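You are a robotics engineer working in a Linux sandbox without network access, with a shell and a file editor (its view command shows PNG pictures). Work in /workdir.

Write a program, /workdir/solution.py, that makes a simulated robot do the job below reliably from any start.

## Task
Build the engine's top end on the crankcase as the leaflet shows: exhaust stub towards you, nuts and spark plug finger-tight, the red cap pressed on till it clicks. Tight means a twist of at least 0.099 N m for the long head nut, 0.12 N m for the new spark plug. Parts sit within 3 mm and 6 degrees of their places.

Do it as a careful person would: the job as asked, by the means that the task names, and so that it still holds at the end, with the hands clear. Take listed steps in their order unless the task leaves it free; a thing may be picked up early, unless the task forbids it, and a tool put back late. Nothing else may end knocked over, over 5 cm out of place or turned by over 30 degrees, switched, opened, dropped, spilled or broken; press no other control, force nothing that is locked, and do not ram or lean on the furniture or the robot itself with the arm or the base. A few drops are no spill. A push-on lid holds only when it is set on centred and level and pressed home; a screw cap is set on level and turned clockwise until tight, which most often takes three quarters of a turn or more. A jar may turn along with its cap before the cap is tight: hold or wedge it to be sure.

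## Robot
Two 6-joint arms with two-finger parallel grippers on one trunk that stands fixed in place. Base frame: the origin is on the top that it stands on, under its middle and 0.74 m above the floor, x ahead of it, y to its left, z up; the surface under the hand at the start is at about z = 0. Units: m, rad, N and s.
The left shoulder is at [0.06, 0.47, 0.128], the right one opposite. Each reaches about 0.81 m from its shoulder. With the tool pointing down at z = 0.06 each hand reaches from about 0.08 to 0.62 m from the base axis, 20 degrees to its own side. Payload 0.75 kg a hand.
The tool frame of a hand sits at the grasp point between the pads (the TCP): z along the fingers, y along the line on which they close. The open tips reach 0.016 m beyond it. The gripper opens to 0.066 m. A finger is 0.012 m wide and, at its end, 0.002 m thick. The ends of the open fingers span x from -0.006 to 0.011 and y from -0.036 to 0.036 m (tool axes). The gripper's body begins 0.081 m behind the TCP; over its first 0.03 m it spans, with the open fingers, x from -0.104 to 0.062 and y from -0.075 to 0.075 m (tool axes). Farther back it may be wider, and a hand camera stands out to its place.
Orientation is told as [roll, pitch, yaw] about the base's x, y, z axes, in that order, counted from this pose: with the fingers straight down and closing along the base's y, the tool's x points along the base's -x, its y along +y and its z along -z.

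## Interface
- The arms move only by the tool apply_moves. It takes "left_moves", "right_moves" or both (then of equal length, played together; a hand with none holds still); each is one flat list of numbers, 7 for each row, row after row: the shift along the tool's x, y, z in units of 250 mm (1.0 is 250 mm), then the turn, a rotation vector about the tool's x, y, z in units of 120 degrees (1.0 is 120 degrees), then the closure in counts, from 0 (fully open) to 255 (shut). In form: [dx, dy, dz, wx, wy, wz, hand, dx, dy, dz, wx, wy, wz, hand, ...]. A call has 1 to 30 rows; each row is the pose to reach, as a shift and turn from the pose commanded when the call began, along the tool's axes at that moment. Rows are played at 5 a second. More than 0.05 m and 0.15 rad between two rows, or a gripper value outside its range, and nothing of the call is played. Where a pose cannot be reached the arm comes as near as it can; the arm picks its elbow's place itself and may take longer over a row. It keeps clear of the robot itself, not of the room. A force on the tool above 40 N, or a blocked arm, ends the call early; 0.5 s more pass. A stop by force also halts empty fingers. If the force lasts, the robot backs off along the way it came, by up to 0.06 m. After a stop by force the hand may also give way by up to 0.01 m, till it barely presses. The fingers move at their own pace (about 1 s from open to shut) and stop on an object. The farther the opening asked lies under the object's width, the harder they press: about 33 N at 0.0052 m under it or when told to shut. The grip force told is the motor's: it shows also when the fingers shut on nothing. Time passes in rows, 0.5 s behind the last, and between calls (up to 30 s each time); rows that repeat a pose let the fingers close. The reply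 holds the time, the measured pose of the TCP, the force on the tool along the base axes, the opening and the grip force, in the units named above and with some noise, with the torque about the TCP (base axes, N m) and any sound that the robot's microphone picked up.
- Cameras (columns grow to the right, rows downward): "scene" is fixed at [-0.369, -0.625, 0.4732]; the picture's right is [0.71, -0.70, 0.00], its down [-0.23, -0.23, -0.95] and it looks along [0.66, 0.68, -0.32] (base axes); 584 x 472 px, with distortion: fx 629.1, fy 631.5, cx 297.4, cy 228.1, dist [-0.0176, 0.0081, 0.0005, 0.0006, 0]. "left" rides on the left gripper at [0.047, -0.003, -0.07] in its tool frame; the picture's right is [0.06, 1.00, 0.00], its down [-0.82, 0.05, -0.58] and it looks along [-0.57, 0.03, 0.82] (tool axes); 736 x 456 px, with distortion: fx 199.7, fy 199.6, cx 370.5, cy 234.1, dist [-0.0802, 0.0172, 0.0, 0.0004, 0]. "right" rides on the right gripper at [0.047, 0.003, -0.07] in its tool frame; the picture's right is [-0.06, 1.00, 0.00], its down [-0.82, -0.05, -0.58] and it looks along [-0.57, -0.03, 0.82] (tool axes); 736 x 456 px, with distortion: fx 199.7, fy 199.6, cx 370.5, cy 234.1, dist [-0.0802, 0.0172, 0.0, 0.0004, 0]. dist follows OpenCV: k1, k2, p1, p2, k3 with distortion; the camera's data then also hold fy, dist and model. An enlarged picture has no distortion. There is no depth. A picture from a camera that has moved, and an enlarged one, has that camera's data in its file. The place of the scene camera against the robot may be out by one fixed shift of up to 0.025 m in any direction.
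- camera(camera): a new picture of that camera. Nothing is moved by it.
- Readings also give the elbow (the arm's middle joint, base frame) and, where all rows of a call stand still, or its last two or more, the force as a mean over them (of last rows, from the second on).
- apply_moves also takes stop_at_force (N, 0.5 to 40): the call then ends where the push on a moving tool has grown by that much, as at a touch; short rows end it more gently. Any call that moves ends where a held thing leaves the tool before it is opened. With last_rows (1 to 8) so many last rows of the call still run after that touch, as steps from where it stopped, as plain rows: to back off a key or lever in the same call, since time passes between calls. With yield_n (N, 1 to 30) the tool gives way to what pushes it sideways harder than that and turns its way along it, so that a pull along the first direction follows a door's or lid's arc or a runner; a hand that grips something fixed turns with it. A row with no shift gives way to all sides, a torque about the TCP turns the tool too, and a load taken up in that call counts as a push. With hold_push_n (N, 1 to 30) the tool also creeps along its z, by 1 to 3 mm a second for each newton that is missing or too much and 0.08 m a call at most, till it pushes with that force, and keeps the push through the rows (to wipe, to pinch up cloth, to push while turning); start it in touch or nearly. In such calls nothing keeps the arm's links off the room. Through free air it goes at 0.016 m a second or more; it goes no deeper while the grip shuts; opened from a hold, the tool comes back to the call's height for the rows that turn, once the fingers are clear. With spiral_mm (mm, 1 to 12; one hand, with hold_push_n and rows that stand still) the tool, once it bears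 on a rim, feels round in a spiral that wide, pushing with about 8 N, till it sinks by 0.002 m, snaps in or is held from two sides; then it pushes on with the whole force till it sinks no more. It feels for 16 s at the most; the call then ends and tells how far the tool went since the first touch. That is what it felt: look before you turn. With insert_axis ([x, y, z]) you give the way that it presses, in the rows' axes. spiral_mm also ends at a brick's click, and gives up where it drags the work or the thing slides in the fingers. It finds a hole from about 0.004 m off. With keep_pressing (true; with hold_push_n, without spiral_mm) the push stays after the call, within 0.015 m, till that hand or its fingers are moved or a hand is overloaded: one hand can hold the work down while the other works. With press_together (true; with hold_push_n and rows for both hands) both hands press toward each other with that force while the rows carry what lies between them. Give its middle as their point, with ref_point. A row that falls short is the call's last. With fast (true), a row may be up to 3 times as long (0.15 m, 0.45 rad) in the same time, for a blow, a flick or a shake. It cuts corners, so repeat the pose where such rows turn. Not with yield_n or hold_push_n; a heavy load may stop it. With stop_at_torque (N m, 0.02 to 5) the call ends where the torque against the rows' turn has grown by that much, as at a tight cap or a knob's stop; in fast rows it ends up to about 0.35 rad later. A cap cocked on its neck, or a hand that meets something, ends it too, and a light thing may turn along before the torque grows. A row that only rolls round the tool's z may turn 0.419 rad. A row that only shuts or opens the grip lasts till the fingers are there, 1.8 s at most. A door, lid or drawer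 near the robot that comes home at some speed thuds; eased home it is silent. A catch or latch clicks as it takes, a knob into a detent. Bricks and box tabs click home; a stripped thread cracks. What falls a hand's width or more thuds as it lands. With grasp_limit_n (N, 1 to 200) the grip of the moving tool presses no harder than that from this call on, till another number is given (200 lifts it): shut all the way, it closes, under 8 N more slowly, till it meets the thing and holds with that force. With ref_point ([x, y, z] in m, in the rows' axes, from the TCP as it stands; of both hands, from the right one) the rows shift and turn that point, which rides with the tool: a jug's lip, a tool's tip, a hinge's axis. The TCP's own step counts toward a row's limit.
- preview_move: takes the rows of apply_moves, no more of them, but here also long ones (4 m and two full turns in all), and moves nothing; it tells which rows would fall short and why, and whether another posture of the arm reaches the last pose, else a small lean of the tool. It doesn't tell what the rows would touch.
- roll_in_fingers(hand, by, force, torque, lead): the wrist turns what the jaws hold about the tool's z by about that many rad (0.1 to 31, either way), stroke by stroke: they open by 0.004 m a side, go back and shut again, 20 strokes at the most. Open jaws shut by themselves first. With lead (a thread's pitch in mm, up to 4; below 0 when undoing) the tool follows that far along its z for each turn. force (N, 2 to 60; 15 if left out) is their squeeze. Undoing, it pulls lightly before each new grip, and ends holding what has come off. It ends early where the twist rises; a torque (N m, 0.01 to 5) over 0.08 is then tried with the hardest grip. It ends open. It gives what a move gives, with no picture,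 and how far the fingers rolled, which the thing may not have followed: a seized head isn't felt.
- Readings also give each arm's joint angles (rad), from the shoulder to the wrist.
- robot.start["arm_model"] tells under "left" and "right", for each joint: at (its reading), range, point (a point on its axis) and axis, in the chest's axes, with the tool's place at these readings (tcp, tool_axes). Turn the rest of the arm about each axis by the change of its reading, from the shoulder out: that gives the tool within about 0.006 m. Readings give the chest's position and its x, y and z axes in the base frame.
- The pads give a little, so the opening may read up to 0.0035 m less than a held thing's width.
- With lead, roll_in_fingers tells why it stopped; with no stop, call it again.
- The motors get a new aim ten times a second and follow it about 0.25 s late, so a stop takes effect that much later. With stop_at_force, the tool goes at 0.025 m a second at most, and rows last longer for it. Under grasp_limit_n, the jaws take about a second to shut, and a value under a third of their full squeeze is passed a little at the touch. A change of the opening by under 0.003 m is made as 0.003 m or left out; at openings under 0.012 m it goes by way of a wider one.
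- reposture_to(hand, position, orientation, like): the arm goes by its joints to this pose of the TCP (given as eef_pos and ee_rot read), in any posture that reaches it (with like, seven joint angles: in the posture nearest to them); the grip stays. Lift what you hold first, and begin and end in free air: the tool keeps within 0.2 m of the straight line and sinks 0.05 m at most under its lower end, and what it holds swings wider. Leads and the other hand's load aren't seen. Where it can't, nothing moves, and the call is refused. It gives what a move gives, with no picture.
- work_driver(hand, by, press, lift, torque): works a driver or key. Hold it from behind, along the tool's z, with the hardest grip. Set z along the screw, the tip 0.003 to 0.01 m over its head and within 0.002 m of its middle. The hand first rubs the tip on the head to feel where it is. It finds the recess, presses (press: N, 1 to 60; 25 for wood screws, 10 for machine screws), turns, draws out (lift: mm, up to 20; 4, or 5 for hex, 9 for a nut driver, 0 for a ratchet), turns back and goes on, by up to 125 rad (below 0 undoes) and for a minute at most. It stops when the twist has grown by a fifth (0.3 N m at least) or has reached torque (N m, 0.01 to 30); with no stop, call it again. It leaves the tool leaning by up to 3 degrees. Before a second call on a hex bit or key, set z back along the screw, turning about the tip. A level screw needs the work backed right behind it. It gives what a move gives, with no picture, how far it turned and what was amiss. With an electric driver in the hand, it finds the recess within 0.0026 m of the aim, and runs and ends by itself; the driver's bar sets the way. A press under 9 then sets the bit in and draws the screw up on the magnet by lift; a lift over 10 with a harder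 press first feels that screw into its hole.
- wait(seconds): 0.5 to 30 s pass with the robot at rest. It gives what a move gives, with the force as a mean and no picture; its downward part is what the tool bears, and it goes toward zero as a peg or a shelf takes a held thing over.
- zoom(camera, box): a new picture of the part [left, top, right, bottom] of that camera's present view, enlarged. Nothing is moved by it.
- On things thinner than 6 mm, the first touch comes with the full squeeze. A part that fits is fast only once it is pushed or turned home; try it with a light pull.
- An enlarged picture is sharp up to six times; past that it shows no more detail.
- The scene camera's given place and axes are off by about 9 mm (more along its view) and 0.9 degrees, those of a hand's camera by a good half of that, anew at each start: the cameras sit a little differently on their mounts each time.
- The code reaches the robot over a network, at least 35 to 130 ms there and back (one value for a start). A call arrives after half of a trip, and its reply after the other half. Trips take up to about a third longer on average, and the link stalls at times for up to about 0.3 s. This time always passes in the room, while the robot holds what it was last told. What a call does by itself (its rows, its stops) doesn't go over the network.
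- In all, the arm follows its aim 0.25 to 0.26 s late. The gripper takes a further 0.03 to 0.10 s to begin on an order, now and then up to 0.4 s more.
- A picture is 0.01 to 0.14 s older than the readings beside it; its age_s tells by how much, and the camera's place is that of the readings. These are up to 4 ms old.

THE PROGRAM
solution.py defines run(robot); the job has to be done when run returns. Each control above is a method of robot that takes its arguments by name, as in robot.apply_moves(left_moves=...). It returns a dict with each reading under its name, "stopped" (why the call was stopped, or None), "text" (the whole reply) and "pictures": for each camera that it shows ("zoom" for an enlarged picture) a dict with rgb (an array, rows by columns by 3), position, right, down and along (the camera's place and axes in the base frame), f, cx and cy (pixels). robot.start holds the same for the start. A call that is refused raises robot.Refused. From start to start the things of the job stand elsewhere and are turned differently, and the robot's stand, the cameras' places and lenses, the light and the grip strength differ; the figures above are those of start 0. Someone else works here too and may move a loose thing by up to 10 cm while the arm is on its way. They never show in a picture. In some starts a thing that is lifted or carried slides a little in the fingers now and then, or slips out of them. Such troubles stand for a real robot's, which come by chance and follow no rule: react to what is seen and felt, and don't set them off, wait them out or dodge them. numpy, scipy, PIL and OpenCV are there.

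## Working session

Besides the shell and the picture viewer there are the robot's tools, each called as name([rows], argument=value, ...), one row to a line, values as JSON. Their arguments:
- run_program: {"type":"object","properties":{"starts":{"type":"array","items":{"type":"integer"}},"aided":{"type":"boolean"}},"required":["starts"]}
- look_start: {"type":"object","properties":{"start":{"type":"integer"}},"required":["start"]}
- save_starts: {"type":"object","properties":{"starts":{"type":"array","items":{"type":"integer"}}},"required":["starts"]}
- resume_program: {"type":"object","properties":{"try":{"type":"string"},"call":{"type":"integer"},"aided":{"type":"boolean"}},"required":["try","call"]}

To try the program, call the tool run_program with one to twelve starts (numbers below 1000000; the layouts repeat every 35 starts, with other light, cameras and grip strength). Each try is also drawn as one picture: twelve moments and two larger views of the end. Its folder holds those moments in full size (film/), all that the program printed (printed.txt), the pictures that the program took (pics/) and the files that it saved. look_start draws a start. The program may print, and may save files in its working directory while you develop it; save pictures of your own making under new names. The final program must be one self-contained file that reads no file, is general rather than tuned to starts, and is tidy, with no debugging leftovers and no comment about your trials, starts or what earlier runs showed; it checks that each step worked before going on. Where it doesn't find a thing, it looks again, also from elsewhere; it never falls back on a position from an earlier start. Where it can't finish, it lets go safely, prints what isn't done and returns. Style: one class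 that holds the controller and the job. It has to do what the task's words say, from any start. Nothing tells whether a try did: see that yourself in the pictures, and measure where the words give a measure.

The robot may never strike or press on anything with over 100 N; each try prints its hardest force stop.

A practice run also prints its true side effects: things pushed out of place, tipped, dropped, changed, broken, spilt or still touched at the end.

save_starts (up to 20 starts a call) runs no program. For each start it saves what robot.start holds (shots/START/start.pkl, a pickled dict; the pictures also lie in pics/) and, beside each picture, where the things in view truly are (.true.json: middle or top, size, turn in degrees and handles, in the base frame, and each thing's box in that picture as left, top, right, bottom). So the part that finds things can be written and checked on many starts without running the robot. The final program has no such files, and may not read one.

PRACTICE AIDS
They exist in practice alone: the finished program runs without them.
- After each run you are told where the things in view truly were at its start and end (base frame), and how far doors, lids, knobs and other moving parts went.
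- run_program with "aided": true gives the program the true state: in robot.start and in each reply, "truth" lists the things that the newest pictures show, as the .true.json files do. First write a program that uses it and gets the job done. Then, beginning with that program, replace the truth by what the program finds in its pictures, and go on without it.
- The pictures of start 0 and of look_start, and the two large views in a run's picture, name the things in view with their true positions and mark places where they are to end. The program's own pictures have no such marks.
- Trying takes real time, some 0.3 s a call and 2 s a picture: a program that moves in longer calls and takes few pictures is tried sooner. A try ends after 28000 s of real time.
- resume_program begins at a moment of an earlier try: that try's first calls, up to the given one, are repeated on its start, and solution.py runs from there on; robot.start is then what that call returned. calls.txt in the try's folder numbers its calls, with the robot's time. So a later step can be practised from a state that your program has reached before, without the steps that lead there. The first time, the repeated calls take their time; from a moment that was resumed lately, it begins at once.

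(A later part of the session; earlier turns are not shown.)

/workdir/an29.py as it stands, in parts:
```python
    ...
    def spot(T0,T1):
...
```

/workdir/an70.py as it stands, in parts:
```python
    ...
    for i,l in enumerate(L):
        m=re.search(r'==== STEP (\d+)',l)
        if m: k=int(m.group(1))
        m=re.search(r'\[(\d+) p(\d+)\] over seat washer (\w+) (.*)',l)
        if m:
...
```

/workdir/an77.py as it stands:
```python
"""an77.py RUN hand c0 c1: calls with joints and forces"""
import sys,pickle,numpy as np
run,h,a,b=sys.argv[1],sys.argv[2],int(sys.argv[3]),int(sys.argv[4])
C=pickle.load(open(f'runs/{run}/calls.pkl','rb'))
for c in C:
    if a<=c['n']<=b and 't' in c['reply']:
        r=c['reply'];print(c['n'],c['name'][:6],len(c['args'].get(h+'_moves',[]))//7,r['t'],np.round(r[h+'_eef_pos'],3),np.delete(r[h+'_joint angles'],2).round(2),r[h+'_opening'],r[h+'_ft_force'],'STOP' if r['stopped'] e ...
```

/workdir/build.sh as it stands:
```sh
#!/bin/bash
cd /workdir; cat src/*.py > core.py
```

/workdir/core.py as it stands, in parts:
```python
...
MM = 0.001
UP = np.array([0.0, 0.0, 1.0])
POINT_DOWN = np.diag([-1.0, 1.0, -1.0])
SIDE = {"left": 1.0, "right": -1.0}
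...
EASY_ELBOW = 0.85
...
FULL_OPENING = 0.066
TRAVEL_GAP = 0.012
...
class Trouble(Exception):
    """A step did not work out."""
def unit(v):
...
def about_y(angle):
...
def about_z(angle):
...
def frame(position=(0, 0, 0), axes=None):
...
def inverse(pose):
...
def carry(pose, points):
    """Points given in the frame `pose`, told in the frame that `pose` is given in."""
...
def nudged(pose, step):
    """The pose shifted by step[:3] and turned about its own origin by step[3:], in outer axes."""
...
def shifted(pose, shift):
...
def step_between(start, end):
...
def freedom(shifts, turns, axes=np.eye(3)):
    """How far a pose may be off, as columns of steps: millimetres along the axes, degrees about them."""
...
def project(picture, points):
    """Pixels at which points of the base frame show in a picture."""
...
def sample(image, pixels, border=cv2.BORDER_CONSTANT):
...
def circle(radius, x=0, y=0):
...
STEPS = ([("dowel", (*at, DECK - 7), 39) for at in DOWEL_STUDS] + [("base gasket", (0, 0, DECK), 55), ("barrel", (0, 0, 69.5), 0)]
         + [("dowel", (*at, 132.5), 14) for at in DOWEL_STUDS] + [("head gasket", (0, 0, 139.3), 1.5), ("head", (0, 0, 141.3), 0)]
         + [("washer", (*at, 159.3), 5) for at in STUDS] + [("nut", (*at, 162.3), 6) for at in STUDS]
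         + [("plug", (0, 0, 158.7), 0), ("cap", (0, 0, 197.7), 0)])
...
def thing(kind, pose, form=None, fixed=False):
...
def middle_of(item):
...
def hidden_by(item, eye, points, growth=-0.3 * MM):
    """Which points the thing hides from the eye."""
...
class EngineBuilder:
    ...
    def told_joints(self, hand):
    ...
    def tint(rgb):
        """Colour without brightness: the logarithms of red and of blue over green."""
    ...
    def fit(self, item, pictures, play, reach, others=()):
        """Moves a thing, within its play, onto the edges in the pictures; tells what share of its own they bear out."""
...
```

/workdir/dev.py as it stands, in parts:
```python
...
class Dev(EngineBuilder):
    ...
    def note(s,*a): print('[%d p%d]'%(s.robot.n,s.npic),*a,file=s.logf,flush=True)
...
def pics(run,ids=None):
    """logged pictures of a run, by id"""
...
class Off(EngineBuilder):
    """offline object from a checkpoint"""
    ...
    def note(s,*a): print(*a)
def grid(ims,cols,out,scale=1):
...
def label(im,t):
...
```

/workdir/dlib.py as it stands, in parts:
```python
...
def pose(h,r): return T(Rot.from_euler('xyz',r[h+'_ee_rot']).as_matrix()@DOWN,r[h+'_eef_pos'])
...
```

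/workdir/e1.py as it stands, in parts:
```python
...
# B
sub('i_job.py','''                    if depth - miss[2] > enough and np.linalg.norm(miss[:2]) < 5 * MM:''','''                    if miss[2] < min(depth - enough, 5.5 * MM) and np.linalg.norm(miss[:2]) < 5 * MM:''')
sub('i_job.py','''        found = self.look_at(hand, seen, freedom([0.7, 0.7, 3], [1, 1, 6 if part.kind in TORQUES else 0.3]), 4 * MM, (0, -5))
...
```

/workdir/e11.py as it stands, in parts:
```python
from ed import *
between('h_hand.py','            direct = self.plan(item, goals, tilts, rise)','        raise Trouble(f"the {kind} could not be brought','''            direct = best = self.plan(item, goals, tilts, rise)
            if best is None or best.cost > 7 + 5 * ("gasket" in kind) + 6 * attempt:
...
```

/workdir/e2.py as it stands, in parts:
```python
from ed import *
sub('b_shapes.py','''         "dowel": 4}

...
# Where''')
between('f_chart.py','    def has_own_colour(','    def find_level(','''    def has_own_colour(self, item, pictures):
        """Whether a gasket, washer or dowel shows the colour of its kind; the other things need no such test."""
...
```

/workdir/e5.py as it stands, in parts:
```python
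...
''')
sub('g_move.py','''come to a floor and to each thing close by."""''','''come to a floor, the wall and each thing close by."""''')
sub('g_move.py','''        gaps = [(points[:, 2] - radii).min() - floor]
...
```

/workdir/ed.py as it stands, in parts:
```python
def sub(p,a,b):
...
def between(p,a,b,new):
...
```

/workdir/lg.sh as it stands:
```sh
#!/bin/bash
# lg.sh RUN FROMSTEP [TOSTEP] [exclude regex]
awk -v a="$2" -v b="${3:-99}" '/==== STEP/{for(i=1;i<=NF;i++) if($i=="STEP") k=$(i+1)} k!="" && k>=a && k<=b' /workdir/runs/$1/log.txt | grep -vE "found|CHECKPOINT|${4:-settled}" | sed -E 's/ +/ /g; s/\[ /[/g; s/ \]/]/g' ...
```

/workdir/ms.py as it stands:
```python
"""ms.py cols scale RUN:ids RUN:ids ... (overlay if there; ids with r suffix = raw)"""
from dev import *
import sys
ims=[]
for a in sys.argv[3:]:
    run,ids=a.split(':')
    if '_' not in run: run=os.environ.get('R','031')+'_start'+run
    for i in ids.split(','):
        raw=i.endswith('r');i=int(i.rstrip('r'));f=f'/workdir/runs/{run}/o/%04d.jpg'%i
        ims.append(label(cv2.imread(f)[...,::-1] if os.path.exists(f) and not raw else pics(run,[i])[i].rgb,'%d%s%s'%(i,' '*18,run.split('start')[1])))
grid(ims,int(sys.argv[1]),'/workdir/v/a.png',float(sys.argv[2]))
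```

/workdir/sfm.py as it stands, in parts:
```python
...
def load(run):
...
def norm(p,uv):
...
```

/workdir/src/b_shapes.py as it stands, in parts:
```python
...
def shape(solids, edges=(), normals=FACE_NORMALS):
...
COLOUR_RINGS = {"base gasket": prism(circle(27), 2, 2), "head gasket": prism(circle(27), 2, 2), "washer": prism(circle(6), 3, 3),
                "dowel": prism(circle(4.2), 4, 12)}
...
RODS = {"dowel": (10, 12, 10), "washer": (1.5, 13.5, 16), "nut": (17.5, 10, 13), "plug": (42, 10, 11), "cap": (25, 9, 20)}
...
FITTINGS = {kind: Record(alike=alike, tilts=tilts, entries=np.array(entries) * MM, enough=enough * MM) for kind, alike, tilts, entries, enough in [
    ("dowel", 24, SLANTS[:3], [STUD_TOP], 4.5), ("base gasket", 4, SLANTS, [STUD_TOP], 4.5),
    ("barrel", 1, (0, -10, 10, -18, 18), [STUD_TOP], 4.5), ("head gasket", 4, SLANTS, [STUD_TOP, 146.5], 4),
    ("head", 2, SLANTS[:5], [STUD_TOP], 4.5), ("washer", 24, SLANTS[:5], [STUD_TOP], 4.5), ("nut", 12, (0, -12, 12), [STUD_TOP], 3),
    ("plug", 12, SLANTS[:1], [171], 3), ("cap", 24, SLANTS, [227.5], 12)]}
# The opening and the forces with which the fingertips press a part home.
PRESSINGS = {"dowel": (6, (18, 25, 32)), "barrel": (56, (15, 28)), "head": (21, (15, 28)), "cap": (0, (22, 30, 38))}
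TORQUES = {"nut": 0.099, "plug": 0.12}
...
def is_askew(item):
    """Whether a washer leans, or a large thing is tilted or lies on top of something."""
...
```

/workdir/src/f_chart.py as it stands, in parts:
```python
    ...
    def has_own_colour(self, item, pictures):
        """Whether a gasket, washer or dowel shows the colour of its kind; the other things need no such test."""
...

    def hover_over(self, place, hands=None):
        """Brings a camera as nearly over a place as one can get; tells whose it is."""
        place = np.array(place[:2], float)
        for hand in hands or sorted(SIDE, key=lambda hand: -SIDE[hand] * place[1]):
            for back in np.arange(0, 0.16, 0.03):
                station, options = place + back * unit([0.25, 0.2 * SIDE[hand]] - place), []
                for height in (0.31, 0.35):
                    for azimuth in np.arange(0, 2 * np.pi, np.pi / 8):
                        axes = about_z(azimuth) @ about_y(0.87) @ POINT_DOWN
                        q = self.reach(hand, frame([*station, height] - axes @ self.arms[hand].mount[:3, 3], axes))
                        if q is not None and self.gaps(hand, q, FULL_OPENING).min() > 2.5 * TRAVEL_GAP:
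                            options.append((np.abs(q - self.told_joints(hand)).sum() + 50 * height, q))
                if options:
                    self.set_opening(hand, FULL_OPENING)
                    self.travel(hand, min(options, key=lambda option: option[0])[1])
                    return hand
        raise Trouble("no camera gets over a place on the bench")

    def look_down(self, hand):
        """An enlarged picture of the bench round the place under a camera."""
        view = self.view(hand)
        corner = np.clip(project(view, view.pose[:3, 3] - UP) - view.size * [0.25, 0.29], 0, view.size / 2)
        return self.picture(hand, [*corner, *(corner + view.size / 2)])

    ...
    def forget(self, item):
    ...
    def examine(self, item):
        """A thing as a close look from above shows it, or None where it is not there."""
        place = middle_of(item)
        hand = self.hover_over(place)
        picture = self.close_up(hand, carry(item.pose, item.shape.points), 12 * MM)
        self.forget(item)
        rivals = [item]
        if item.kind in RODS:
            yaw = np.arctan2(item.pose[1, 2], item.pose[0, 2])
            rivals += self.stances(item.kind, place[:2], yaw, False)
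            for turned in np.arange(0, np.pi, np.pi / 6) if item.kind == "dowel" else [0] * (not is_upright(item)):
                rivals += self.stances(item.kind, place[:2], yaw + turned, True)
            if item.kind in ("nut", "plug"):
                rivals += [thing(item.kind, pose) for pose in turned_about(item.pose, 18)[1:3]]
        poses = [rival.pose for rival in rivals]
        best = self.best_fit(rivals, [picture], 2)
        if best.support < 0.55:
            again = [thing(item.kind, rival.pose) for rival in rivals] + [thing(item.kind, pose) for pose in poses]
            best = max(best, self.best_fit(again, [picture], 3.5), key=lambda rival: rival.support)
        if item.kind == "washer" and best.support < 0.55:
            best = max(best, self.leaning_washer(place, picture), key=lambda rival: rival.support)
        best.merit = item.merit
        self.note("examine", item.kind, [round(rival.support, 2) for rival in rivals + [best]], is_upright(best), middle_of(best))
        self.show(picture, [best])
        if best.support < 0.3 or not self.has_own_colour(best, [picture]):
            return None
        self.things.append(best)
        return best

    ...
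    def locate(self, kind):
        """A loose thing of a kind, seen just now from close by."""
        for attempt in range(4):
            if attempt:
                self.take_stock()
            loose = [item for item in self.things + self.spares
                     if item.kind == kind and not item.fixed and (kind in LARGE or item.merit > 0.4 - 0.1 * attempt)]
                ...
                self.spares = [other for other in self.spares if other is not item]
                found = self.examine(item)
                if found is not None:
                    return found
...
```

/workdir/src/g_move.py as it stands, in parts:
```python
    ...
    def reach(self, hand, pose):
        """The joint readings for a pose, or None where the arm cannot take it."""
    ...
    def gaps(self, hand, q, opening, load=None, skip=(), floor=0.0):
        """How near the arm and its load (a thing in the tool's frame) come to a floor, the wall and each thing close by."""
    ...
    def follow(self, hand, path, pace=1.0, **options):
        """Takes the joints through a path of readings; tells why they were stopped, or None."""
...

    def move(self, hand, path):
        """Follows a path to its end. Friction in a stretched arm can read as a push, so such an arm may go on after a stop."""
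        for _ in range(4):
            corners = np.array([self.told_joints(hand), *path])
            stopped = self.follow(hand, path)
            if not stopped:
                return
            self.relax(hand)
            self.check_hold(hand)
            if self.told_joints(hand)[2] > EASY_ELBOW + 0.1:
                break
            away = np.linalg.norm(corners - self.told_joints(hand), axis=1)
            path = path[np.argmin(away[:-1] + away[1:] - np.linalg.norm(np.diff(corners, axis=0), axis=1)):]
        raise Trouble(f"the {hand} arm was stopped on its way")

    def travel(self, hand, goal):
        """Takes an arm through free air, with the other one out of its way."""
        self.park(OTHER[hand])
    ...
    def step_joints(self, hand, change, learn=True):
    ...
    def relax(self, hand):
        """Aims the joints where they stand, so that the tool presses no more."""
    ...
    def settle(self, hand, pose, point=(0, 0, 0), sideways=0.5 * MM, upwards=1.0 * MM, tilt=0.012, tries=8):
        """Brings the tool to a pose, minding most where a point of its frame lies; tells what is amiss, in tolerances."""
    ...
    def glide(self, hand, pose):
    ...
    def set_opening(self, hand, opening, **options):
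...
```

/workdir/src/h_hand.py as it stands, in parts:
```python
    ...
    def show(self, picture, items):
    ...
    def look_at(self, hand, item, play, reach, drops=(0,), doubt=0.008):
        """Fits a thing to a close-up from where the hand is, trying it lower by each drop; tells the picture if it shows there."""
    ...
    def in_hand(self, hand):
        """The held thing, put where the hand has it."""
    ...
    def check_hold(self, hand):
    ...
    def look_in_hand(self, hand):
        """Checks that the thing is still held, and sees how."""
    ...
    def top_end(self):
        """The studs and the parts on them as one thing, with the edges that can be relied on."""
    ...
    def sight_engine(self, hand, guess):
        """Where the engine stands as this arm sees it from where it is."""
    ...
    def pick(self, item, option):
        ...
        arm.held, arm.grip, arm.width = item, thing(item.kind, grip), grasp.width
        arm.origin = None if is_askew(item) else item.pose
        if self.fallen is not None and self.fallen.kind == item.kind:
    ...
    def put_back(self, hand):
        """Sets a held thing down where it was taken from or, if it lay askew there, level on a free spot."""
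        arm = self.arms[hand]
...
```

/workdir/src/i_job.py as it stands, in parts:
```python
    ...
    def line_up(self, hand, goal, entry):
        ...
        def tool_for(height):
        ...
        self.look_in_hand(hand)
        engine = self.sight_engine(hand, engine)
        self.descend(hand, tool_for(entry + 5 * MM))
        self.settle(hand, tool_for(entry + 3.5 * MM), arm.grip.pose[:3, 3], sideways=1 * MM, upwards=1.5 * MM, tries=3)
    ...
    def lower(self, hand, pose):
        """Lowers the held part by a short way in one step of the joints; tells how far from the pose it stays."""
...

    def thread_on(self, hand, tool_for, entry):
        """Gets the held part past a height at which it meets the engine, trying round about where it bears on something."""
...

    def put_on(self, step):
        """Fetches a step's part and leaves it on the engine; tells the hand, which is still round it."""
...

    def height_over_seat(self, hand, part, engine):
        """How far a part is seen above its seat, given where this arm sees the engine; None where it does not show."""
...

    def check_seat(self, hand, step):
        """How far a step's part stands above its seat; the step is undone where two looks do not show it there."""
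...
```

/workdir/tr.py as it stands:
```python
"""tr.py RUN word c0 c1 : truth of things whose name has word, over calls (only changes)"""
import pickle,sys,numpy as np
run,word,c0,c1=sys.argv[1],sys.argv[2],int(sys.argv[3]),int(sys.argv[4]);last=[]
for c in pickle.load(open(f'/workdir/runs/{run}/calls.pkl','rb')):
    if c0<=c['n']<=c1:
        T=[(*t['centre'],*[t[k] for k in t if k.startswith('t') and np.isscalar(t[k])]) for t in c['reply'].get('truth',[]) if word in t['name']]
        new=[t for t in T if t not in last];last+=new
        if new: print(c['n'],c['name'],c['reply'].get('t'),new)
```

```bash
cd /workdir && R=034 python ms.py 3 0.6 164:120,121,122,123,124,125; python tr.py 034_start164 dowel 459 546 | cut -c1-150 | head -30; python an77.py 034_start164 left 466 475; python - <<'E'
import pickle
C=pickle.load(open('/workdir/runs/034_start164/calls.pkl','rb'))
for c in C:
    if c['n']==469: print([t for t in c['reply'].get('truth',[]) if 'dowel' in t['name'] or 'crank' in t['name']])
E
```

```text
459 zoom None [(0.33, 0.045, 0.015, 0), (0.323, -0.058, 0.068, 0), (0.267, -0.002, 0.14, 180)]
460 apply_moves 677.3 [(0.33, 0.044, 0.015, 0)]
461 apply_moves 680.5 [(0.331, 0.044, 0.11, 0)]
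462 apply_moves 687.6 [(0.296, 0.068, 0.26, 20)]
463 apply_moves 690.6 [(0.295, -0.03, 0.183, 0)]
464 zoom None [(0.294, -0.031, 0.182, 0)]
466 apply_moves 693.3 [(0.322, -0.059, 0.194, 1)]
467 apply_moves 694.0 [(0.323, -0.059, 0.186, 0)]
468 zoom None [(0.323, -0.059, 0.187, 0)]
470 reposture_to 695.0 [(0.323, -0.06, 0.185, 1)]
471 reposture_to 695.8 [(0.324, -0.06, 0.186, 1)]
472 reposture_to 696.6 [(0.325, -0.06, 0.181, 1)]
474 apply_moves 698.4 [(0.324, -0.059, 0.189, 1)]
475 reposture_to 699.2 [(0.325, -0.059, 0.186, 1)]
476 reposture_to 699.9 [(0.325, -0.059, 0.181, 0)]
477 reposture_to 700.7 [(0.325, -0.059, 0.189, 1)]
478 reposture_to 701.5 [(0.323, -0.059, 0.187, 1)]
479 reposture_to 702.2 [(0.325, -0.059, 0.183, 0)]
480 reposture_to 703.0 [(0.325, -0.059, 0.188, 1)]
481 reposture_to 703.8 [(0.324, -0.06, 0.181, 0)]
482 reposture_to 704.5 [(0.323, -0.06, 0.182, 1)]
483 reposture_to 705.4 [(0.324, -0.06, 0.181, 1)]
485 apply_moves 707.2 [(0.324, -0.061, 0.189, 1)]
486 reposture_to 708.2 [(0.324, -0.061, 0.187, 1)]
487 reposture_to 708.9 [(0.324, -0.062, 0.184, 1)]
488 reposture_to 709.7 [(0.324, -0.062, 0.181, 1)]
489 reposture_to 710.5 [(0.324, -0.061, 0.181, 1)]
490 apply_moves 711.5 [(0.325, -0.06, 0.188, 1)]
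492 reposture_to 712.4 [(0.325, -0.058, 0.188, 0)]
493 reposture_to 713.1 [(0.326, -0.059, 0.184, 0)]
466 apply_ 7 693.3 [ 0.316 -0.057  0.214] [ 1.14  0.73  0.52 -0.07  1.61 -2.79] 0.0084 [-12.3, 26.8, -11.0]  
467 apply_ 1 694.0 [ 0.317 -0.057  0.206] [ 1.14  0.72  0.56 -0.07  1.57 -2.78] 0.0084 [14.0, -30.3, 9.6]  
470 repost 0 695.0 [ 0.317 -0.058  0.205] [ 1.14  0.72  0.58 -0.06  1.56 -2.79] 0.0084 [5.0, -12.3, 5.3]  
471 repost 0 695.8 [ 0.318 -0.058  0.206] [ 1.14  0.72  0.57 -0.06  1.56 -2.79] 0.0084 [-7.7, 15.5, -9.8]  
472 repost 0 696.6 [ 0.318 -0.058  0.201] [ 1.14  0.72  0.6  -0.06  1.55 -2.79] 0.0084 [10.3, -22.3, 15.3]  
473 repost 0 697.4 [ 0.318 -0.058  0.201] [ 1.14  0.7   0.63 -0.06  1.52 -2.79] 0.0082 [10.3, -21.1, 16.2]  
474 apply_ 2 698.4 [ 0.318 -0.057  0.209] [ 1.14  0.72  0.57 -0.06  1.57 -2.79] 0.0084 [-12.3, 26.2, -10.1]  
475 repost 0 699.2 [ 0.319 -0.057  0.207] [ 1.14  0.72  0.57 -0.07  1.56 -2.79] 0.0084 [8.6, -16.9, 8.7]  
[{'name': 'hollow dowel', 'centre': [0.323, -0.059, 0.187], 'size': [0.01, 0.01, 0.014], 'yaw': -21.0, 'tilt': 0, 'foot_top_z': [0.18, 0.194]}, {'name': 'hollow dowel', 'centre': [0.323, -0.058, 0.068], 'size': [0.01, 0.01, 0.014], 'yaw': 140.0, 'tilt': 0, 'foot_top_z': [0.061, 0.075]}, {'name': 'hollow dowel', 'centre': [0.267, -0.002, 0.14], 'size': [0.01, 0.01, 0.014], 'yaw': -169.0, 'tilt': 180, 'foot_top_z': [0.133, 0.147]}]
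```

View /workdir/v/a.png

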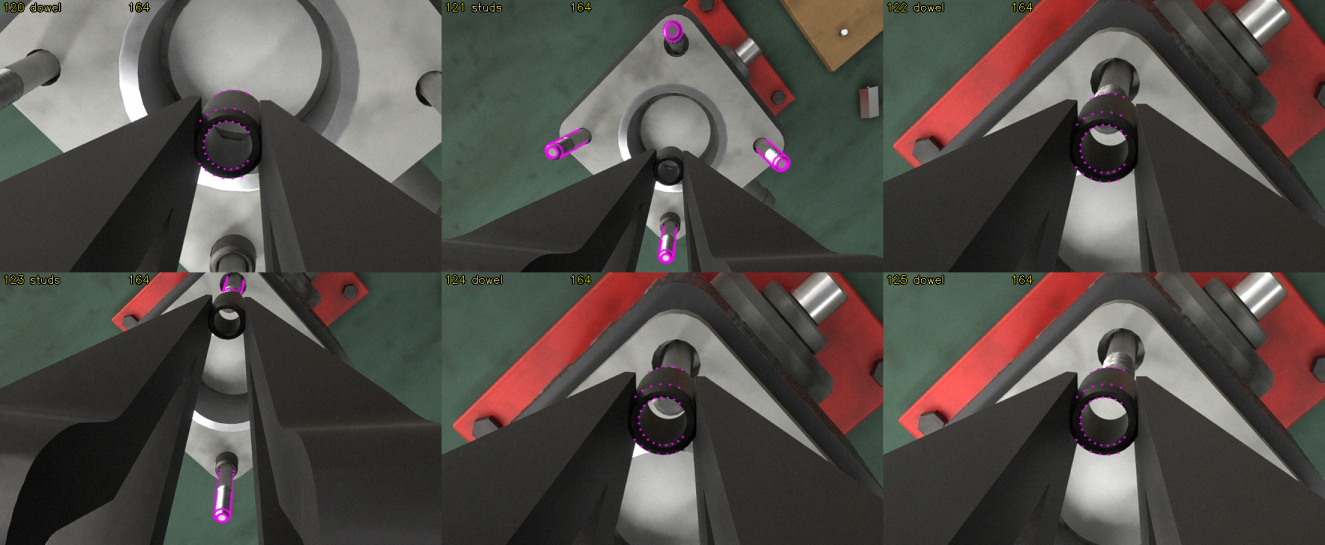

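```bash
cd /workdir && cat > an78.py <<'E'
"""second sighting: shift vs true offset at first lowering"""
import re,glob,pickle,sys,numpy as np
out=[]
for d in sorted(glob.glob(f'runs/{sys.argv[1]}_start*')):
    try: C={c['n']:c for c in pickle.load(open(d+'/calls.pkl','rb'))}
    except Exception: continue
    L=open(d+'/log.txt').read().split('\n');eng=None
    for c in C.values():
        for t in c['reply'].get('truth',[]):
            if 'crank' in t['name'] and eng is None: eng=np.array(t['centre'][:2]);print(d,t['centre'],t.get('yaw')) if len(sys.argv)>2 else 0
    kind=None;S=[]
    for i,l in enumerate(L):
        m=re.search(r'TRY (\w+)',l)
        if m: kind=m.group(1);S=[];done=False
        m=re.search(r'\[(\d+) p(\d+)\] studs (\S+) \[(.*)\]',l)
        if m: S.append((int(m.group(2)),float(m.group(3)),np.array(m.group(4).split(),float)))
        m=re.search(r'\[(\d+) p(\d+)\] lowered',l)
        if m and not done and len(S)>=2 and kind in('dowel','nut','washer'):
            done=True;n=int(m.group(1))-1
            T=[t for t in C[n]['reply'].get('truth',[]) if kind in t['name'] and t['centre'][2]>.174]
            res=np.array(re.search(r'\[([^\[]*)\]$',L[i-1]).group(1).split(),float)
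            if not T: continue
            T=max(T,key=lambda t:t['centre'][2]);rel=(np.array(T['centre'][:2])-eng)*1e3;off=rel-28*np.sign(rel)+res[:2]
            out.append((kind,d[-3:],S[-1][0],S[-1][1],S[-1][2][:3],off))
for k in('dowel','nut'):
    O=[o for o in out if o[0]==k]
    if O:
        a=np.array([o[5] for o in O]);s=np.array([o[4][:2] for o in O])
        print(k,len(O),'mean',a.mean(0).round(2),[(w,round(float(np.sqrt(((a-(1-w)*s)**2).sum(1).mean())),2)) for w in(0,.25,.5,.75,1)])
        for o in O:
            if np.linalg.norm(o[4][:2])>1: print('  ',*o[1:5],o[5].round(1))
E
python an78.py 034 v
```

```text
Traceback (most recent call last):
  File "/workdir/an78.py", line 23, in <module>
    T=max(T,key=lambda t:t['centre'][2]);rel=(np.array(T['centre'][:2])-eng)*1e3;off=rel-28*np.sign(rel)+res[:2]
                                              ~~~~~~~~~~~~~~~~~~~~~~~~~^~~~
TypeError: unsupported operand type(s) for -: 'float' and 'NoneType'
```

```bash
cd /workdir && python - <<'E'
import pickle
C=pickle.load(open('/workdir/runs/034_start164/calls.pkl','rb'))
N={}
for c in C:
    for t in c['reply'].get('truth',[]): N.setdefault(t['name'],t)
for k,v in N.items(): print(k,v['centre'])
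E
sed -i "s/if 'crank' in t\['name'\] and eng is None/if 'piston' in t['name'] and eng is None/" an78.py; python an78.py 034 v
```

```text
grey base gasket [0.203, 0.204, 0.016]
copper head gasket [0.431, 0.244, 0.016]
black cylinder barrel [0.432, -0.006, 0.035]
finned cylinder head [0.123, 0.018, 0.015]
hollow dowel [0.33, 0.045, 0.015]
thick washer [0.308, -0.162, 0.021]
long head nut [0.288, 0.063, 0.007]
new spark plug [0.478, -0.336, 0.01]
red plug cap [0.383, -0.228, 0.019]
new shoe [0.254, -0.482, 0.014]
bowl screw [0.298, 0.636, 0.028]Traceback (most recent call last):
  File "/workdir/an78.py", line 23, in <module>
    T=max(T,key=lambda t:t['centre'][2]);rel=(np.array(T['centre'][:2])-eng)*1e3;off=rel-28*np.sign(rel)+res[:2]
                                              ~~~~~~~~~~~~~~~~~~~~~~~~~^~~~
TypeError: unsupported operand type(s) for -: 'float' and 'NoneType'
```

```bash
cd /workdir && sed -i "s/if 'piston' in t\['name'\] and eng is None: eng=np.array(t\['centre'\]\[:2\]).*/if 'cylinder head' in t['name'] and abs(t['centre'][2]-.156)<.002: eng=np.round((np.array(t['centre'][:2])-[.045,.02])\/.05)*.05+[.045,.02]/" an78.py; python an78.py 034 v
```

```text
dowel 41 mean [0.03 0.1 ] [(0, 1.0), (0.25, 0.96), (0.5, 0.95), (0.75, 0.97), (1, 1.02)]
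   150 131 0.57 [ 1.1 -0.7 -0.9] [ 0.6 -1. ]
   156 56 0.33 [ 1.3 -0.3  0. ] [ 0.8 -0. ]
   164 111 0.51 [1.  0.3 0.4] [0.3 0.9]
   164 123 0.64 [ 1.7 -1.9 -0.4] [ 1.2 -2. ]
   166 109 0.62 [-0.7  1.1 -0.3] [-0.9  0.8]
nut 13 mean [-0.1  -0.48] [(0, 1.41), (0.25, 1.3), (0.5, 1.23), (0.75, 1.18), (1, 1.18)]
   143 246 0.26 [ 0.9 -0.6  0.2] [ 0.6 -0.7]
   153 260 0.46 [ 0.7  1.  -2.3] [0.3 0.4]
   171 276 0.17 [-1.7 -0.4  0.6] [ 1.6 -1.1]
```

```bash
cd /workdir && cat > an79.py <<'E'
from dev import *
import re,sys
ims=[]
for d in sorted(glob.glob(f'runs/{sys.argv[1]}_start*')):
    run=d[5:];L=open(d+'/log.txt').read().split('\n')
    b=Off(run,'ready');b.note=lambda *a:0
    k=-1
    for i,l in enumerate(L):
        m=re.search(r'==== STEP (\d+)',l)
        if m: k=int(m.group(1))
        m=re.search(r'\[(\d+) p(\d+)\] over seat washer (\w+) (.*)',l)
        if m and m.group(3)=='True':
            n=int(m.group(2));P=pics(run,[n-1,n]);p=P[n]
            top=thing('studs',b.engine.pose);b.fit(top,[P[n-1]],freedom([2,2,1],[.2,.2,.7]),4*MM)
            w=thing('washer',top.pose@frame(np.array(STEPS[k][1])*MM));s=b.fit(w,[p],freedom([.7,.7,3],[1,1,.3]),4*MM,[top])
            ring=carry(w.pose,np.c_[circle(6),np.full(24,3)]*MM)
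            for o in [*p.fingers,top]: ring=ring[~hidden_by(o,p.pose[:3,3],ring,1.5*MM)]
            t=(b.tint(sample(p.rgb,project(p,ring)[None]))[0]-b.arms[p.hand].bench_tint)@[1,-1]
            c=project(p,middle_of(w));h=16*MM*p.fx/np.linalg.norm(middle_of(w)-p.pose[:3,3]);z=80/h
            im=label(cv2.warpAffine(p.rgb,np.array([[z,0,80-z*c[0]],[0,z,80-z*c[1]]]),(160,160)),'%s:%d %d'%(run[9:],k,len(ring)))
            cv2.putText(im,'%.2f %.2f %.2f'%(*np.percentile(t,[10,25]),s),(2,154),0,.55,(0,255,255),2);ims.append(im)
grid(ims,8,'v/a.png')
E
python an79.py 034; grep -c "slipped out" runs/031_start*/log.txt runs/027_start*/log.txt 2>/dev/null
```

```text
runs/031_start13/log.txt:0
runs/031_start15/log.txt:1
runs/031_start28/log.txt:0
runs/031_start30/log.txt:1
runs/031_start31/log.txt:0
runs/031_start32/log.txt:0
runs/031_start34/log.txt:0
runs/031_start43/log.txt:1
runs/031_start54/log.txt:4
runs/031_start56/log.txt:0
runs/031_start59/log.txt:0
runs/031_start77/log.txt:1
runs/027_start0/log.txt:0
runs/027_start14/log.txt:0
runs/027_start3/log.txt:0
runs/027_start8/log.txt:0
```

View /workdir/v/a.png

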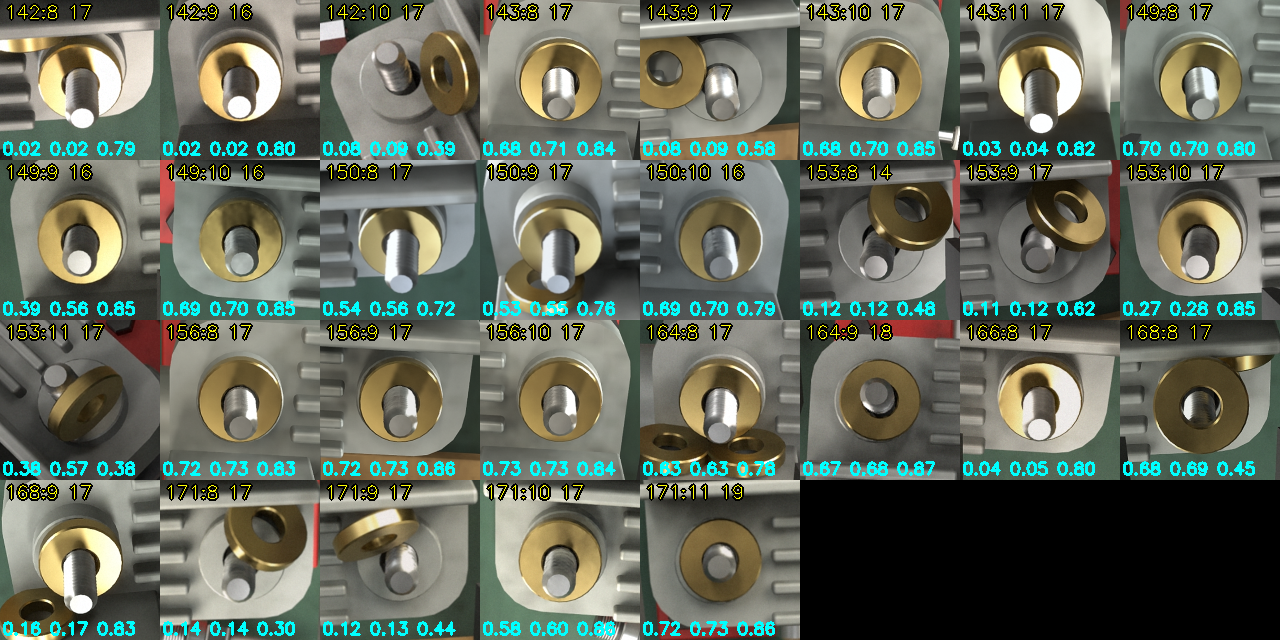

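```bash
cd /workdir && W=140 ./lg.sh 034_start168 8 9 "plan|settled|stopped" | tail -50 | cut -c1-140; python tr.py 034_start168 washer 840 1000 | cut -c1-200 | tail -22; python tr.py 034_start143 "" 1400 2000 | tail -3 | cut -c1-900
```

```text
[921 p229] look washer [0.81] [-2.3 2. 0.2 0. 0. 0.]
[923 p230] look washer [0.62] [0. 1.9 0.6 0. 0. 0.]
[928 p230] pressed 3 [0.7 -0.1 -0.1] [4.3, 6.4, 18.2] thud
[929 p231] look washer [0.61] [0.5 0.4 0.4 0. 0. 0.]
[930 p231] closed 0.0134 [-0.5 0.2 -2.5 -2. -0.5 -6.6]
[933 p232] look washer [0.59, 0.56, 0.49, 0.09] [0.5 -0. 1.3 -26.5 1.8 -0.3]
[934 p233] studs 0.52 [-0.3 -0.1 0.6 -0.4 0.8 6.6]
[939 p234] look washer [0.65, 0.53, 0.43, 0.43] [0.1 -0. 0.7 -54.8 -1.5 -0.2]
[940 p235] studs 0.55 [0.7 -0. -0. 0.8 1.8 -1.5]
[946 p235] lowered [0.5 -0.2 0.5] [11.9, 21.5, 6.2]
[950 p236] studs 0.52 [-0.1 -0.1 0.4 -0.8 0.2 5.3]
[951 p237] look washer [0.64, 0.62] [0.2 0.7 -1.5 -2.5 0.8 -0.]
[951 p237] colour washer [0.11 0.13] 0.04
[951 p237] over seat washer False -0.5
[954 p238] studs 0.61 [0.2 0.3 0.3 -1.4 -1.3 9.5]
[955 p239] look washer [0.63, 0.6] [-0.3 -0.2 -0.1 0.2 -2.8 0.]
[955 p239] colour washer [0.11 0.12] 0.03
[955 p239] over seat washer False 0.9
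[955 p239] TROUBLE the washer is not in its place on the engine
[959 p239] TRY washer t 1513.5 real 2636 cpu 331
[961 p240] leaning [0.15, 0.18, 0.17, 0.14, 0.05] [0.41 -0.45 0.79]
[961 p240] examine washer [0.09, 0.13, 0.13] True [0.2736 -0.1757 0.0105]
[1011 p263] board 0.77 0.57 [0.2996 -0.1569 0.]
[1011 p263] colour washer [0.66 0.7] 0.43
[1011 p263] colour washer [0.68 0.69] 0.44
[1011 p263] colour washer [0.68 0.7] 0.44
[1011 p263] colour washer [0.67 0.71] 0.44
[1011 p263] colour washer [0.77 0.94] 0.54
[1011 p263] colour washer [0.08 0.27] 0.04
[1011 p263] colour washer [0.07 0.09] 0.06
[1011 p263] colour washer [0.07 0.13] 0.04
[1011 p263] colour washer [0.08 0.1] 0.03
[1011 p263] colour washer [0.1 0.12] 0.04
[1011 p263] colour washer [0.06 0.08] 0.05
[1013 p264] leaning [0.74, 0.73, 0.73, 0.73, 0.71] [0.66 0.04 0.75]
[1013 p264] examine washer [0.34, 0.33, 0.74] True [0.3068 -0.0229 0.0064]
[1013 p264] colour washer [0.79 0.81] 0.56
[1016 p265] look washer [0.73] [-0.8 1.4 -0. 12.8 -13.9 -10.7]
[1018 p266] look washer [0.78] [0.3 -0.5 -0.1 0.5 12.9 -0.7]
[1025 p267] look washer [0.75] [-0. -0.1 -0.1 2.1 9.3 -2.1]
[1026 p267] closed 0.0138 [-0.1 -0.1 1. 4.5 14.1 -0.8]
[1029 p268] look washer [0.83, 0.73, 0.74, 0.09] [-0.4 -0. -0.2 22.3 -1. 0.1]
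[1030 p269] studs 0.52 [-0.6 0.1 1.2 0.2 -0.7 -2.2]
[1033 p270] look washer [0.82, 0.69, 0.73, 0.11] [0. 0. -0. 2.3 -0.1 -0.]
[1034 p271] studs 0.51 [0. -0.2 -0.7 -0.5 1.1 2.5]
[1041 p271] lowered [-0.6 -0.3 -0.4] [6.0, 12.3, 6.0]
[1045 p272] studs 0.48 [-0.6 -0.2 -0.1 -1. 0.9 -2.9]
[1046 p273] look washer [0.83, 0.77] [-0.4 -0.1 -1.6 -1.1 0.2 0.]
[1046 p273] colour washer [0.33 0.7] 0.24
[1046 p273] over seat washer True -0.6
901 reposture_to 1421.8 [(0.273, -0.012, 0.188, 6)]
902 reposture_to 1422.7 [(0.273, -0.012, 0.18, 7)]
903 apply_moves 1423.4 [(0.273, -0.012, 0.176, 6)]
904 reposture_to 1424.2 [(0.273, -0.013, 0.176, 6)]
905 apply_moves 1426.0 [(0.303, -0.027, 0.01, 4)]
906 apply_moves 1427.6 [(0.306, -0.025, 0.006, 40)]
928 apply_moves 1481.0 [(0.265, -0.224, 0.02, 0)]
930 apply_moves 1482.3 [(0.264, -0.222, 0.021, 1)]
931 apply_moves 1485.1 [(0.262, -0.224, 0.098, 1)]
932 apply_moves 1491.2 [(0.272, -0.004, 0.201, 2)]
935 apply_moves 1492.5 [(0.274, -0.004, 0.202, 2)]
936 apply_moves 1493.5 [(0.274, -0.005, 0.188, 2)]
937 reposture_to 1494.4 [(0.272, -0.004, 0.186, 2)]
938 reposture_to 1495.2 [(0.273, -0.004, 0.186, 2)]
941 reposture_to 1496.5 [(0.275, -0.004, 0.184, 4)]
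942 reposture_to 1497.3 [(0.274, -0.004, 0.185, 5)]
943 reposture_to 1498.1 [(0.274, -0.004, 0.184, 5)]
944 reposture_to 1498.9 [(0.273, -0.005, 0.184, 4)]
945 reposture_to 1499.7 [(0.273, -0.004, 0.184, 5)]
946 reposture_to 1500.6 [(0.273, -0.005, 0.176, 4)]
947 reposture_to 1501.4 [(0.274, -0.004, 0.176, 5)]
948 apply_moves 1502.8 [(0.282, 0.003, 0.161, 90)]
1400 apply_moves 2320.5 [(0.295, 0.02, 0.069, 0), (0.294, 0.02, 0.14, 0), (0.28, 0.02, 0.105, 0), (0.295, 0.02, 0.156, 0), (0.267, 0.048, 0.14, 0), (0.268, 0.048, 0.16, 0), (0.323, -0.008, 0.14, 0), (0.267, -0.008, 0.16, 0), (0.323, -0.008, 0.068, 2), (0.323, 0.048, 0.16, 0), (0.267, 0.048, 0.068, 1), (0.313, -0.004, 0.16, 0), (0.323, -0.008, 0.174, 180), (0.323, 0.048, 0.174, 0), (0.267, -0.008, 0.174, 0), (0.267, 0.048, 0.174, 180)]
1436 camera None [(0.295, 0.02, 0.193, 0), (0.295, 0.02, 0.223, 0), (0.295, -0.62, 0.093, 0), (0.297, -0.593, 0.059, 0), (0.295, -0.62, 0.061, 0)]
```

```bash
cd /workdir && ls runs/034_start168 | grep -v state_; ls runs/034_start168/film | head -20; grep -n "over seat washer" runs/034_start168/log.txt; python tr.py 034_start168 washer 852 890 | cut -c1-250 | tail -12; cat runs/034_start168/printed.txt | head; tail -3 runs/034_start168/calls.txt | cut -c1-300
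```

```text
calls.pkl
calls.txt
calls_full.txt
film
film.png
log.txt
o
p
pics
printed.txt
solution.py
00_0s.png
01_48s.png
02_143s.png
03_266s.png
04_523s.png
05_807s.png
06_1123s.png
07_1387s.png
08_1903s.png
09_2348s.png
10_3041s.png
11_3149s.png
458:[764 p179] over seat washer False -0.4
462:[769 p181] over seat washer False -0.0
549:[867 p215] over seat washer True -0.9
595:[908 p225] over seat washer False -0.6
599:[912 p227] over seat washer False 0.3
645:[951 p237] over seat washer False -0.5
649:[955 p239] over seat washer False 0.9
723:[1046 p273] over seat washer True -0.6
855 reposture_to 1342.0 [(0.216, 0.042, 0.187, 3)]
856 reposture_to 1342.8 [(0.217, 0.041, 0.188, 3)]
857 reposture_to 1343.6 [(0.218, 0.042, 0.186, 3)]
858 reposture_to 1344.3 [(0.218, 0.042, 0.187, 3)]
859 reposture_to 1345.1 [(0.217, 0.041, 0.185, 3)]
860 reposture_to 1345.9 [(0.217, 0.042, 0.188, 3)]
861 reposture_to 1346.7 [(0.217, 0.042, 0.187, 3)]
862 reposture_to 1347.5 [(0.217, 0.041, 0.175, 2)]
864 apply_moves 1350.5 [(0.217, 0.042, 0.174, 14)]
887 apply_moves 1405.2 [(0.27, -0.091, 0.021, 2), (0.265, -0.223, 0.021, 0)]
888 apply_moves 1408.0 [(0.269, -0.091, 0.098, 2), (0.265, -0.224, 0.021, 0)]
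889 apply_moves 1413.7 [(0.271, -0.013, 0.202, 2)]
Stopped: no loose washer was found. Not done: washer, washer, nut, nut, nut, nut, plug, cap.
2226 3145.7 s apply_moves
2227 3148.8 s apply_moves
2228 3148.8 s camera
```

```bash
cd /workdir
cat ed.py; grep -n "def tint" -A8 src/d_calib.py; python - <<'E'
import re,glob,collections,numpy as np
S=collections.defaultdict(list)
for f in glob.glob('/workdir/runs/03[14]_start*/log.txt'):
    for l in open(f):
        m=re.search(r'look (\w+) \[([^\]]*)\]',l)
        if m and m.group(2).count(',')==3: S[m.group(1)].append(eval('max([%s])'%m.group(2)))
for k,v in S.items(): print(k,len(v),np.percentile(v,[0,2,10,50]).round(2))
E
```

```text
def sub(p,a,b):
    p='/workdir/src/'+p;s=open(p).read();assert a in s,(p,a);open(p,'w').write(s.replace(a,b))
def between(p,a,b,new):
    p='/workdir/src/'+p;s=open(p).read();i=s.index(a);j=s.index(b,i) if b else len(s);open(p,'w').write(s[:i]+new+s[j:])
35:    def tint(rgb):
36-        """Colour without brightness: the logarithms of red and of blue over green."""
37-        level = np.log(rgb.astype(np.float32) + 6)
38-        return np.stack([level[..., 0] - level[..., 1], level[..., 2] - level[..., 1]], -1)
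39-
40-    def bench_mask(self, picture):
41-        tint = self.tint(cv2.GaussianBlur(picture.rgb, (0, 0), 1.0))
42-        return np.linalg.norm(tint - self.arms[picture.hand].bench_tint, axis=-1) < 0.14
43-
dowel 168 [0.42 0.63 0.68 0.76]
nut 157 [0.31 0.42 0.64 0.81]
barrel 55 [0.5  0.53 0.54 0.6 ]
head 39 [0.47 0.48 0.48 0.56]
washer 188 [0.27 0.43 0.52 0.8 ]
plug 27 [0.46 0.48 0.51 0.6 ]
cap 20 [0.4  0.4  0.42 0.6 ]
```

```bash
cd /workdir && cat > e12.py <<'E'
from ed import *
# washers on pegs stay on pegs
sub('f_chart.py','''        rivals = [item]
        if item.kind in RODS:
''','''        rivals = [item]
        on_peg = item.kind == "washer" and item.pose[2, 3] > 15 * MM
        if item.kind in RODS and not on_peg:
''')
sub('f_chart.py','''if item.kind == "washer" and best.support < 0.55:''','''if item.kind == "washer" and not on_peg and best.support < 0.55:''')
sub('h_hand.py','''arm.origin = None if is_askew(item) else item.pose''','''arm.origin = None if is_askew(item) or item.kind == "washer" else item.pose''')
sub('h_hand.py','''"""Sets a held thing down where it was taken from or, if it lay askew there, level on a free spot."""''',
 '''"""Sets a held thing down where it was taken from or, if it would not rest well there, level on a free spot."""''')
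# second sighting counts half
sub('i_job.py','''            engine = self.sight_engine(hand, engine)
        return tool_for''','''            engine = nudged(engine, step_between(engine, self.sight_engine(hand, engine)) / 2)
        return tool_for''')
# thread_on verified by a look
between('i_job.py','''    def thread_on(''','''    def put_on(''','''    def is_past(self, hand, pose):
        """Whether a small part truly is lower than the tool would have it at a pose, and has not just given way in the fingers."""
        arm = self.arms[hand]
        if arm.held.kind not in ("dowel", "washer", "nut"):
            return True
        height = carry(pose, arm.grip.pose[:3, 3])[2]
        self.look_in_hand(hand)
        return arm.held.support > 0.28 and arm.held.pose[2, 3] < height

    def thread_on(self, hand, tool_for, entry):
        """Gets the held part past a height at which it meets the engine, trying round about where it bears on something."""
        arm = self.arms[hand]
        enough = FITTINGS[arm.held.kind].enough
        for k in range(9):
            aside = np.array([np.cos(2.4 * k), np.sin(2.4 * k), 0]) * 0.9 * MM * np.sqrt(k)
            if k or self.in_hand(hand).pose[2, 3] > entry + 0.01:
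                self.glide(hand, shifted(tool_for(entry + 7 * MM), aside))
            if k in (1, 3, 6):
                self.look_in_hand(hand)
            if self.settle(hand, shifted(tool_for(entry + 2.7 * MM), aside), arm.grip.pose[:3, 3]) < 5:
                for depth in enough + np.array([3, 7]) * MM:
                    miss = self.lower(hand, shifted(tool_for(entry - depth), aside))
                    if (miss[2] < min(depth - enough, 5.5 * MM) and np.linalg.norm(miss[:2]) < 5 * MM
                            and self.is_past(hand, tool_for(entry - 2 * MM))):
                        return
        raise Trouble(f"the {arm.held.kind} does not go on")

''')
# seat check for washers
between('i_job.py','''    def height_over_seat(''','''    def check_seat(''','''    def rings_stud(self, washer, picture, engine):
        """Whether a washer's brass, or the glare on it, shows all round its stud."""
        ring = carry(washer.pose, COLOUR_RINGS["washer"] * MM)
        for blocker in [thing("studs", engine), *picture.fingers]:
            ring = ring[~hidden_by(blocker, picture.pose[:3, 3], ring, 1.5 * MM)]
        if len(ring) < 12:
            return False
        colours = sample(picture.rgb, project(picture, ring)[None])[0]
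        warmth = (self.tint(colours) - self.arms[picture.hand].bench_tint) @ [1, -1]
        self.note("brass", np.mean((warmth > 0.24) | (colours.min(1) > 170)).round(2), warmth.max().round(2))
        return np.mean((warmth > 0.24) | (colours.min(1) > 170)) > 0.8 and self.has_own_colour(washer, [picture])

    def height_over_seat(self, hand, part, engine):
        """How far a part is seen above its seat, given where this arm sees the engine; None where it does not show."""
        seat = engine @ inverse(self.engine.pose) @ part.pose
        seen = thing(part.kind, shifted(seat, 1 * MM * UP))
        self.forget(part)
        if part.kind == "washer":
            picture = self.look_at(hand, seen, freedom([0.7, 0.7, 3], [3, 3, 0]), 4 * MM, (0, -5, -10))
            found = seen.support > 0.5 and self.rings_stud(seen, picture, engine)
        else:
            self.look_at(hand, seen, freedom([0.7, 0.7, 3], [1, 1, 6 if part.kind in TORQUES else 0.3]), 4 * MM, (0, -5))
            found = seen.support > (0.35 if part.kind in RODS else 0.25)
        self.things.append(part)
        self.note("over seat", part.kind, found, round((middle_of(seen) - carry(seat, part.shape.middle))[2] * 1e3, 1))
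        return (middle_of(seen) - carry(seat, part.shape.middle))[2] if found else None

''')
sub('b_shapes.py','''"head": (21, (15, 28)), "cap"''','''"head": (21, (15, 28)), "washer": (7, (6, 14)),
             "cap"''')
# shoulder first after a stop
between('g_move.py','''    def move(self''','''    def travel(''','''    def move(self, hand, path):
        """Follows a path to its end. Friction in a stretched arm can read as a push: such an arm goes on, the shoulder first."""
        for _ in range(5):
            corners = np.array([self.told_joints(hand), *path])
            stopped = self.follow(hand, path)
            if not stopped:
                return
            self.relax(hand)
            self.check_hold(hand)
            if self.told_joints(hand)[2] > EASY_ELBOW + 0.1:
                break
            away = np.linalg.norm(corners - self.told_joints(hand), axis=1)
            path = path[np.argmin(away[:-1] + away[1:] - np.linalg.norm(np.diff(corners, axis=0), axis=1)):]
            self.step_joints(hand, np.clip(path[0] - self.told_joints(hand), -0.05, 0) * np.eye(6)[1], False)
        raise Trouble(f"the {hand} arm was stopped on its way")

''')
sub('f_chart.py','''                found = self.examine(item)
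''','''                found = self.examine(item) if self.stations_over(middle_of(item)) else None
''')
between('f_chart.py','''    def hover_over(''','''    def look_down(''','''    def stations_over(self, place, hands=None):
        """The arms and joint readings that have a camera as nearly over a place as one can get, each with its effort."""
        place, options = np.array(place[:2], float), []
        for hand in hands or sorted(SIDE, key=lambda hand: -SIDE[hand] * place[1]):
            for back in np.arange(0, 0.16, 0.03):
                station = place + back * unit([0.25, 0.2 * SIDE[hand]] - place)
                for height in (0.31, 0.35):
                    for azimuth in np.arange(0, 2 * np.pi, np.pi / 8):
                        axes = about_z(azimuth) @ about_y(0.87) @ POINT_DOWN
                        q = self.reach(hand, frame([*station, height] - axes @ self.arms[hand].mount[:3, 3], axes))
                        if q is not None and self.gaps(hand, q, FULL_OPENING).min() > 2.5 * TRAVEL_GAP:
                            options.append((np.abs(q - self.told_joints(hand)).sum() + 50 * height, hand, q))
                if options:
                    return options
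        return options

    def hover_over(self, place, hands=None):
        """Brings a camera over a place; tells whose it is."""
        options = self.stations_over(place, hands)
        if not options:
            raise Trouble("no camera gets over a place on the bench")
        _, hand, q = min(options, key=lambda option: option[0])
        self.set_opening(hand, FULL_OPENING)
        self.travel(hand, q)
        return hand

''')
E
PYTHONPATH=. python e12.py && ./build.sh && cat > an79.py <<'E'
from dev import *
import re,sys
ims=[]
for d in sorted(glob.glob(f'runs/{sys.argv[1]}_start*')):
    run=d[5:];L=open(d+'/log.txt').read().split('\n')
    k=-1
    for i,l in enumerate(L):
        m=re.search(r'==== STEP (\d+)',l)
        if m: k=int(m.group(1))
        m=re.search(r'CHECKPOINT (\w+)',l)
        if m: ck=m.group(1)
        m=re.search(r'\[(\d+) p(\d+)\] over seat washer (\w+) (.*)',l)
        if m:
            b=Off(run,ck);N=[];b.note=lambda *a:N.append(a);b.show=lambda *a:0
            n=int(m.group(2));P=pics(run,[n-1,n]);p=P[n]
            top=b.top_end();b.fit(top,[P[n-1]],freedom([2,2,1],[.2,.2,.7]),4*MM)
            w=thing('washer',b.engine.pose@frame(np.array(STEPS[k][1])*MM),fixed=True);b.things.append(w);b.close_up=lambda *a:p
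            r=b.height_over_seat(p.hand,w,top.pose);w.pose=top.pose@frame(np.array(STEPS[k][1])*MM)
            c=project(p,middle_of(w));h=16*MM*p.fx/np.linalg.norm(middle_of(w)-p.pose[:3,3]);z=60/h
            im=label(cv2.warpAffine(p.rgb,np.array([[z,0,60-z*c[0]],[0,z,60-z*c[1]]]),(120,120)),'%s %s'%(run[9:],'no' if r is None else round(r*1e3,1)))
            br=[a[1] for a in N if a[0]=='brass']
            cv2.putText(im,'%.2f %s'%(max(N[0][2]),br[0] if br else ''),(2,114),0,.55,(0,255,255),2);ims.append((r is None,im))
grid([i for _,i in sorted(ims,key=lambda x:x[0])],11,'v/a.png')
E
python an79.py 034
```

```text
(no output)
```

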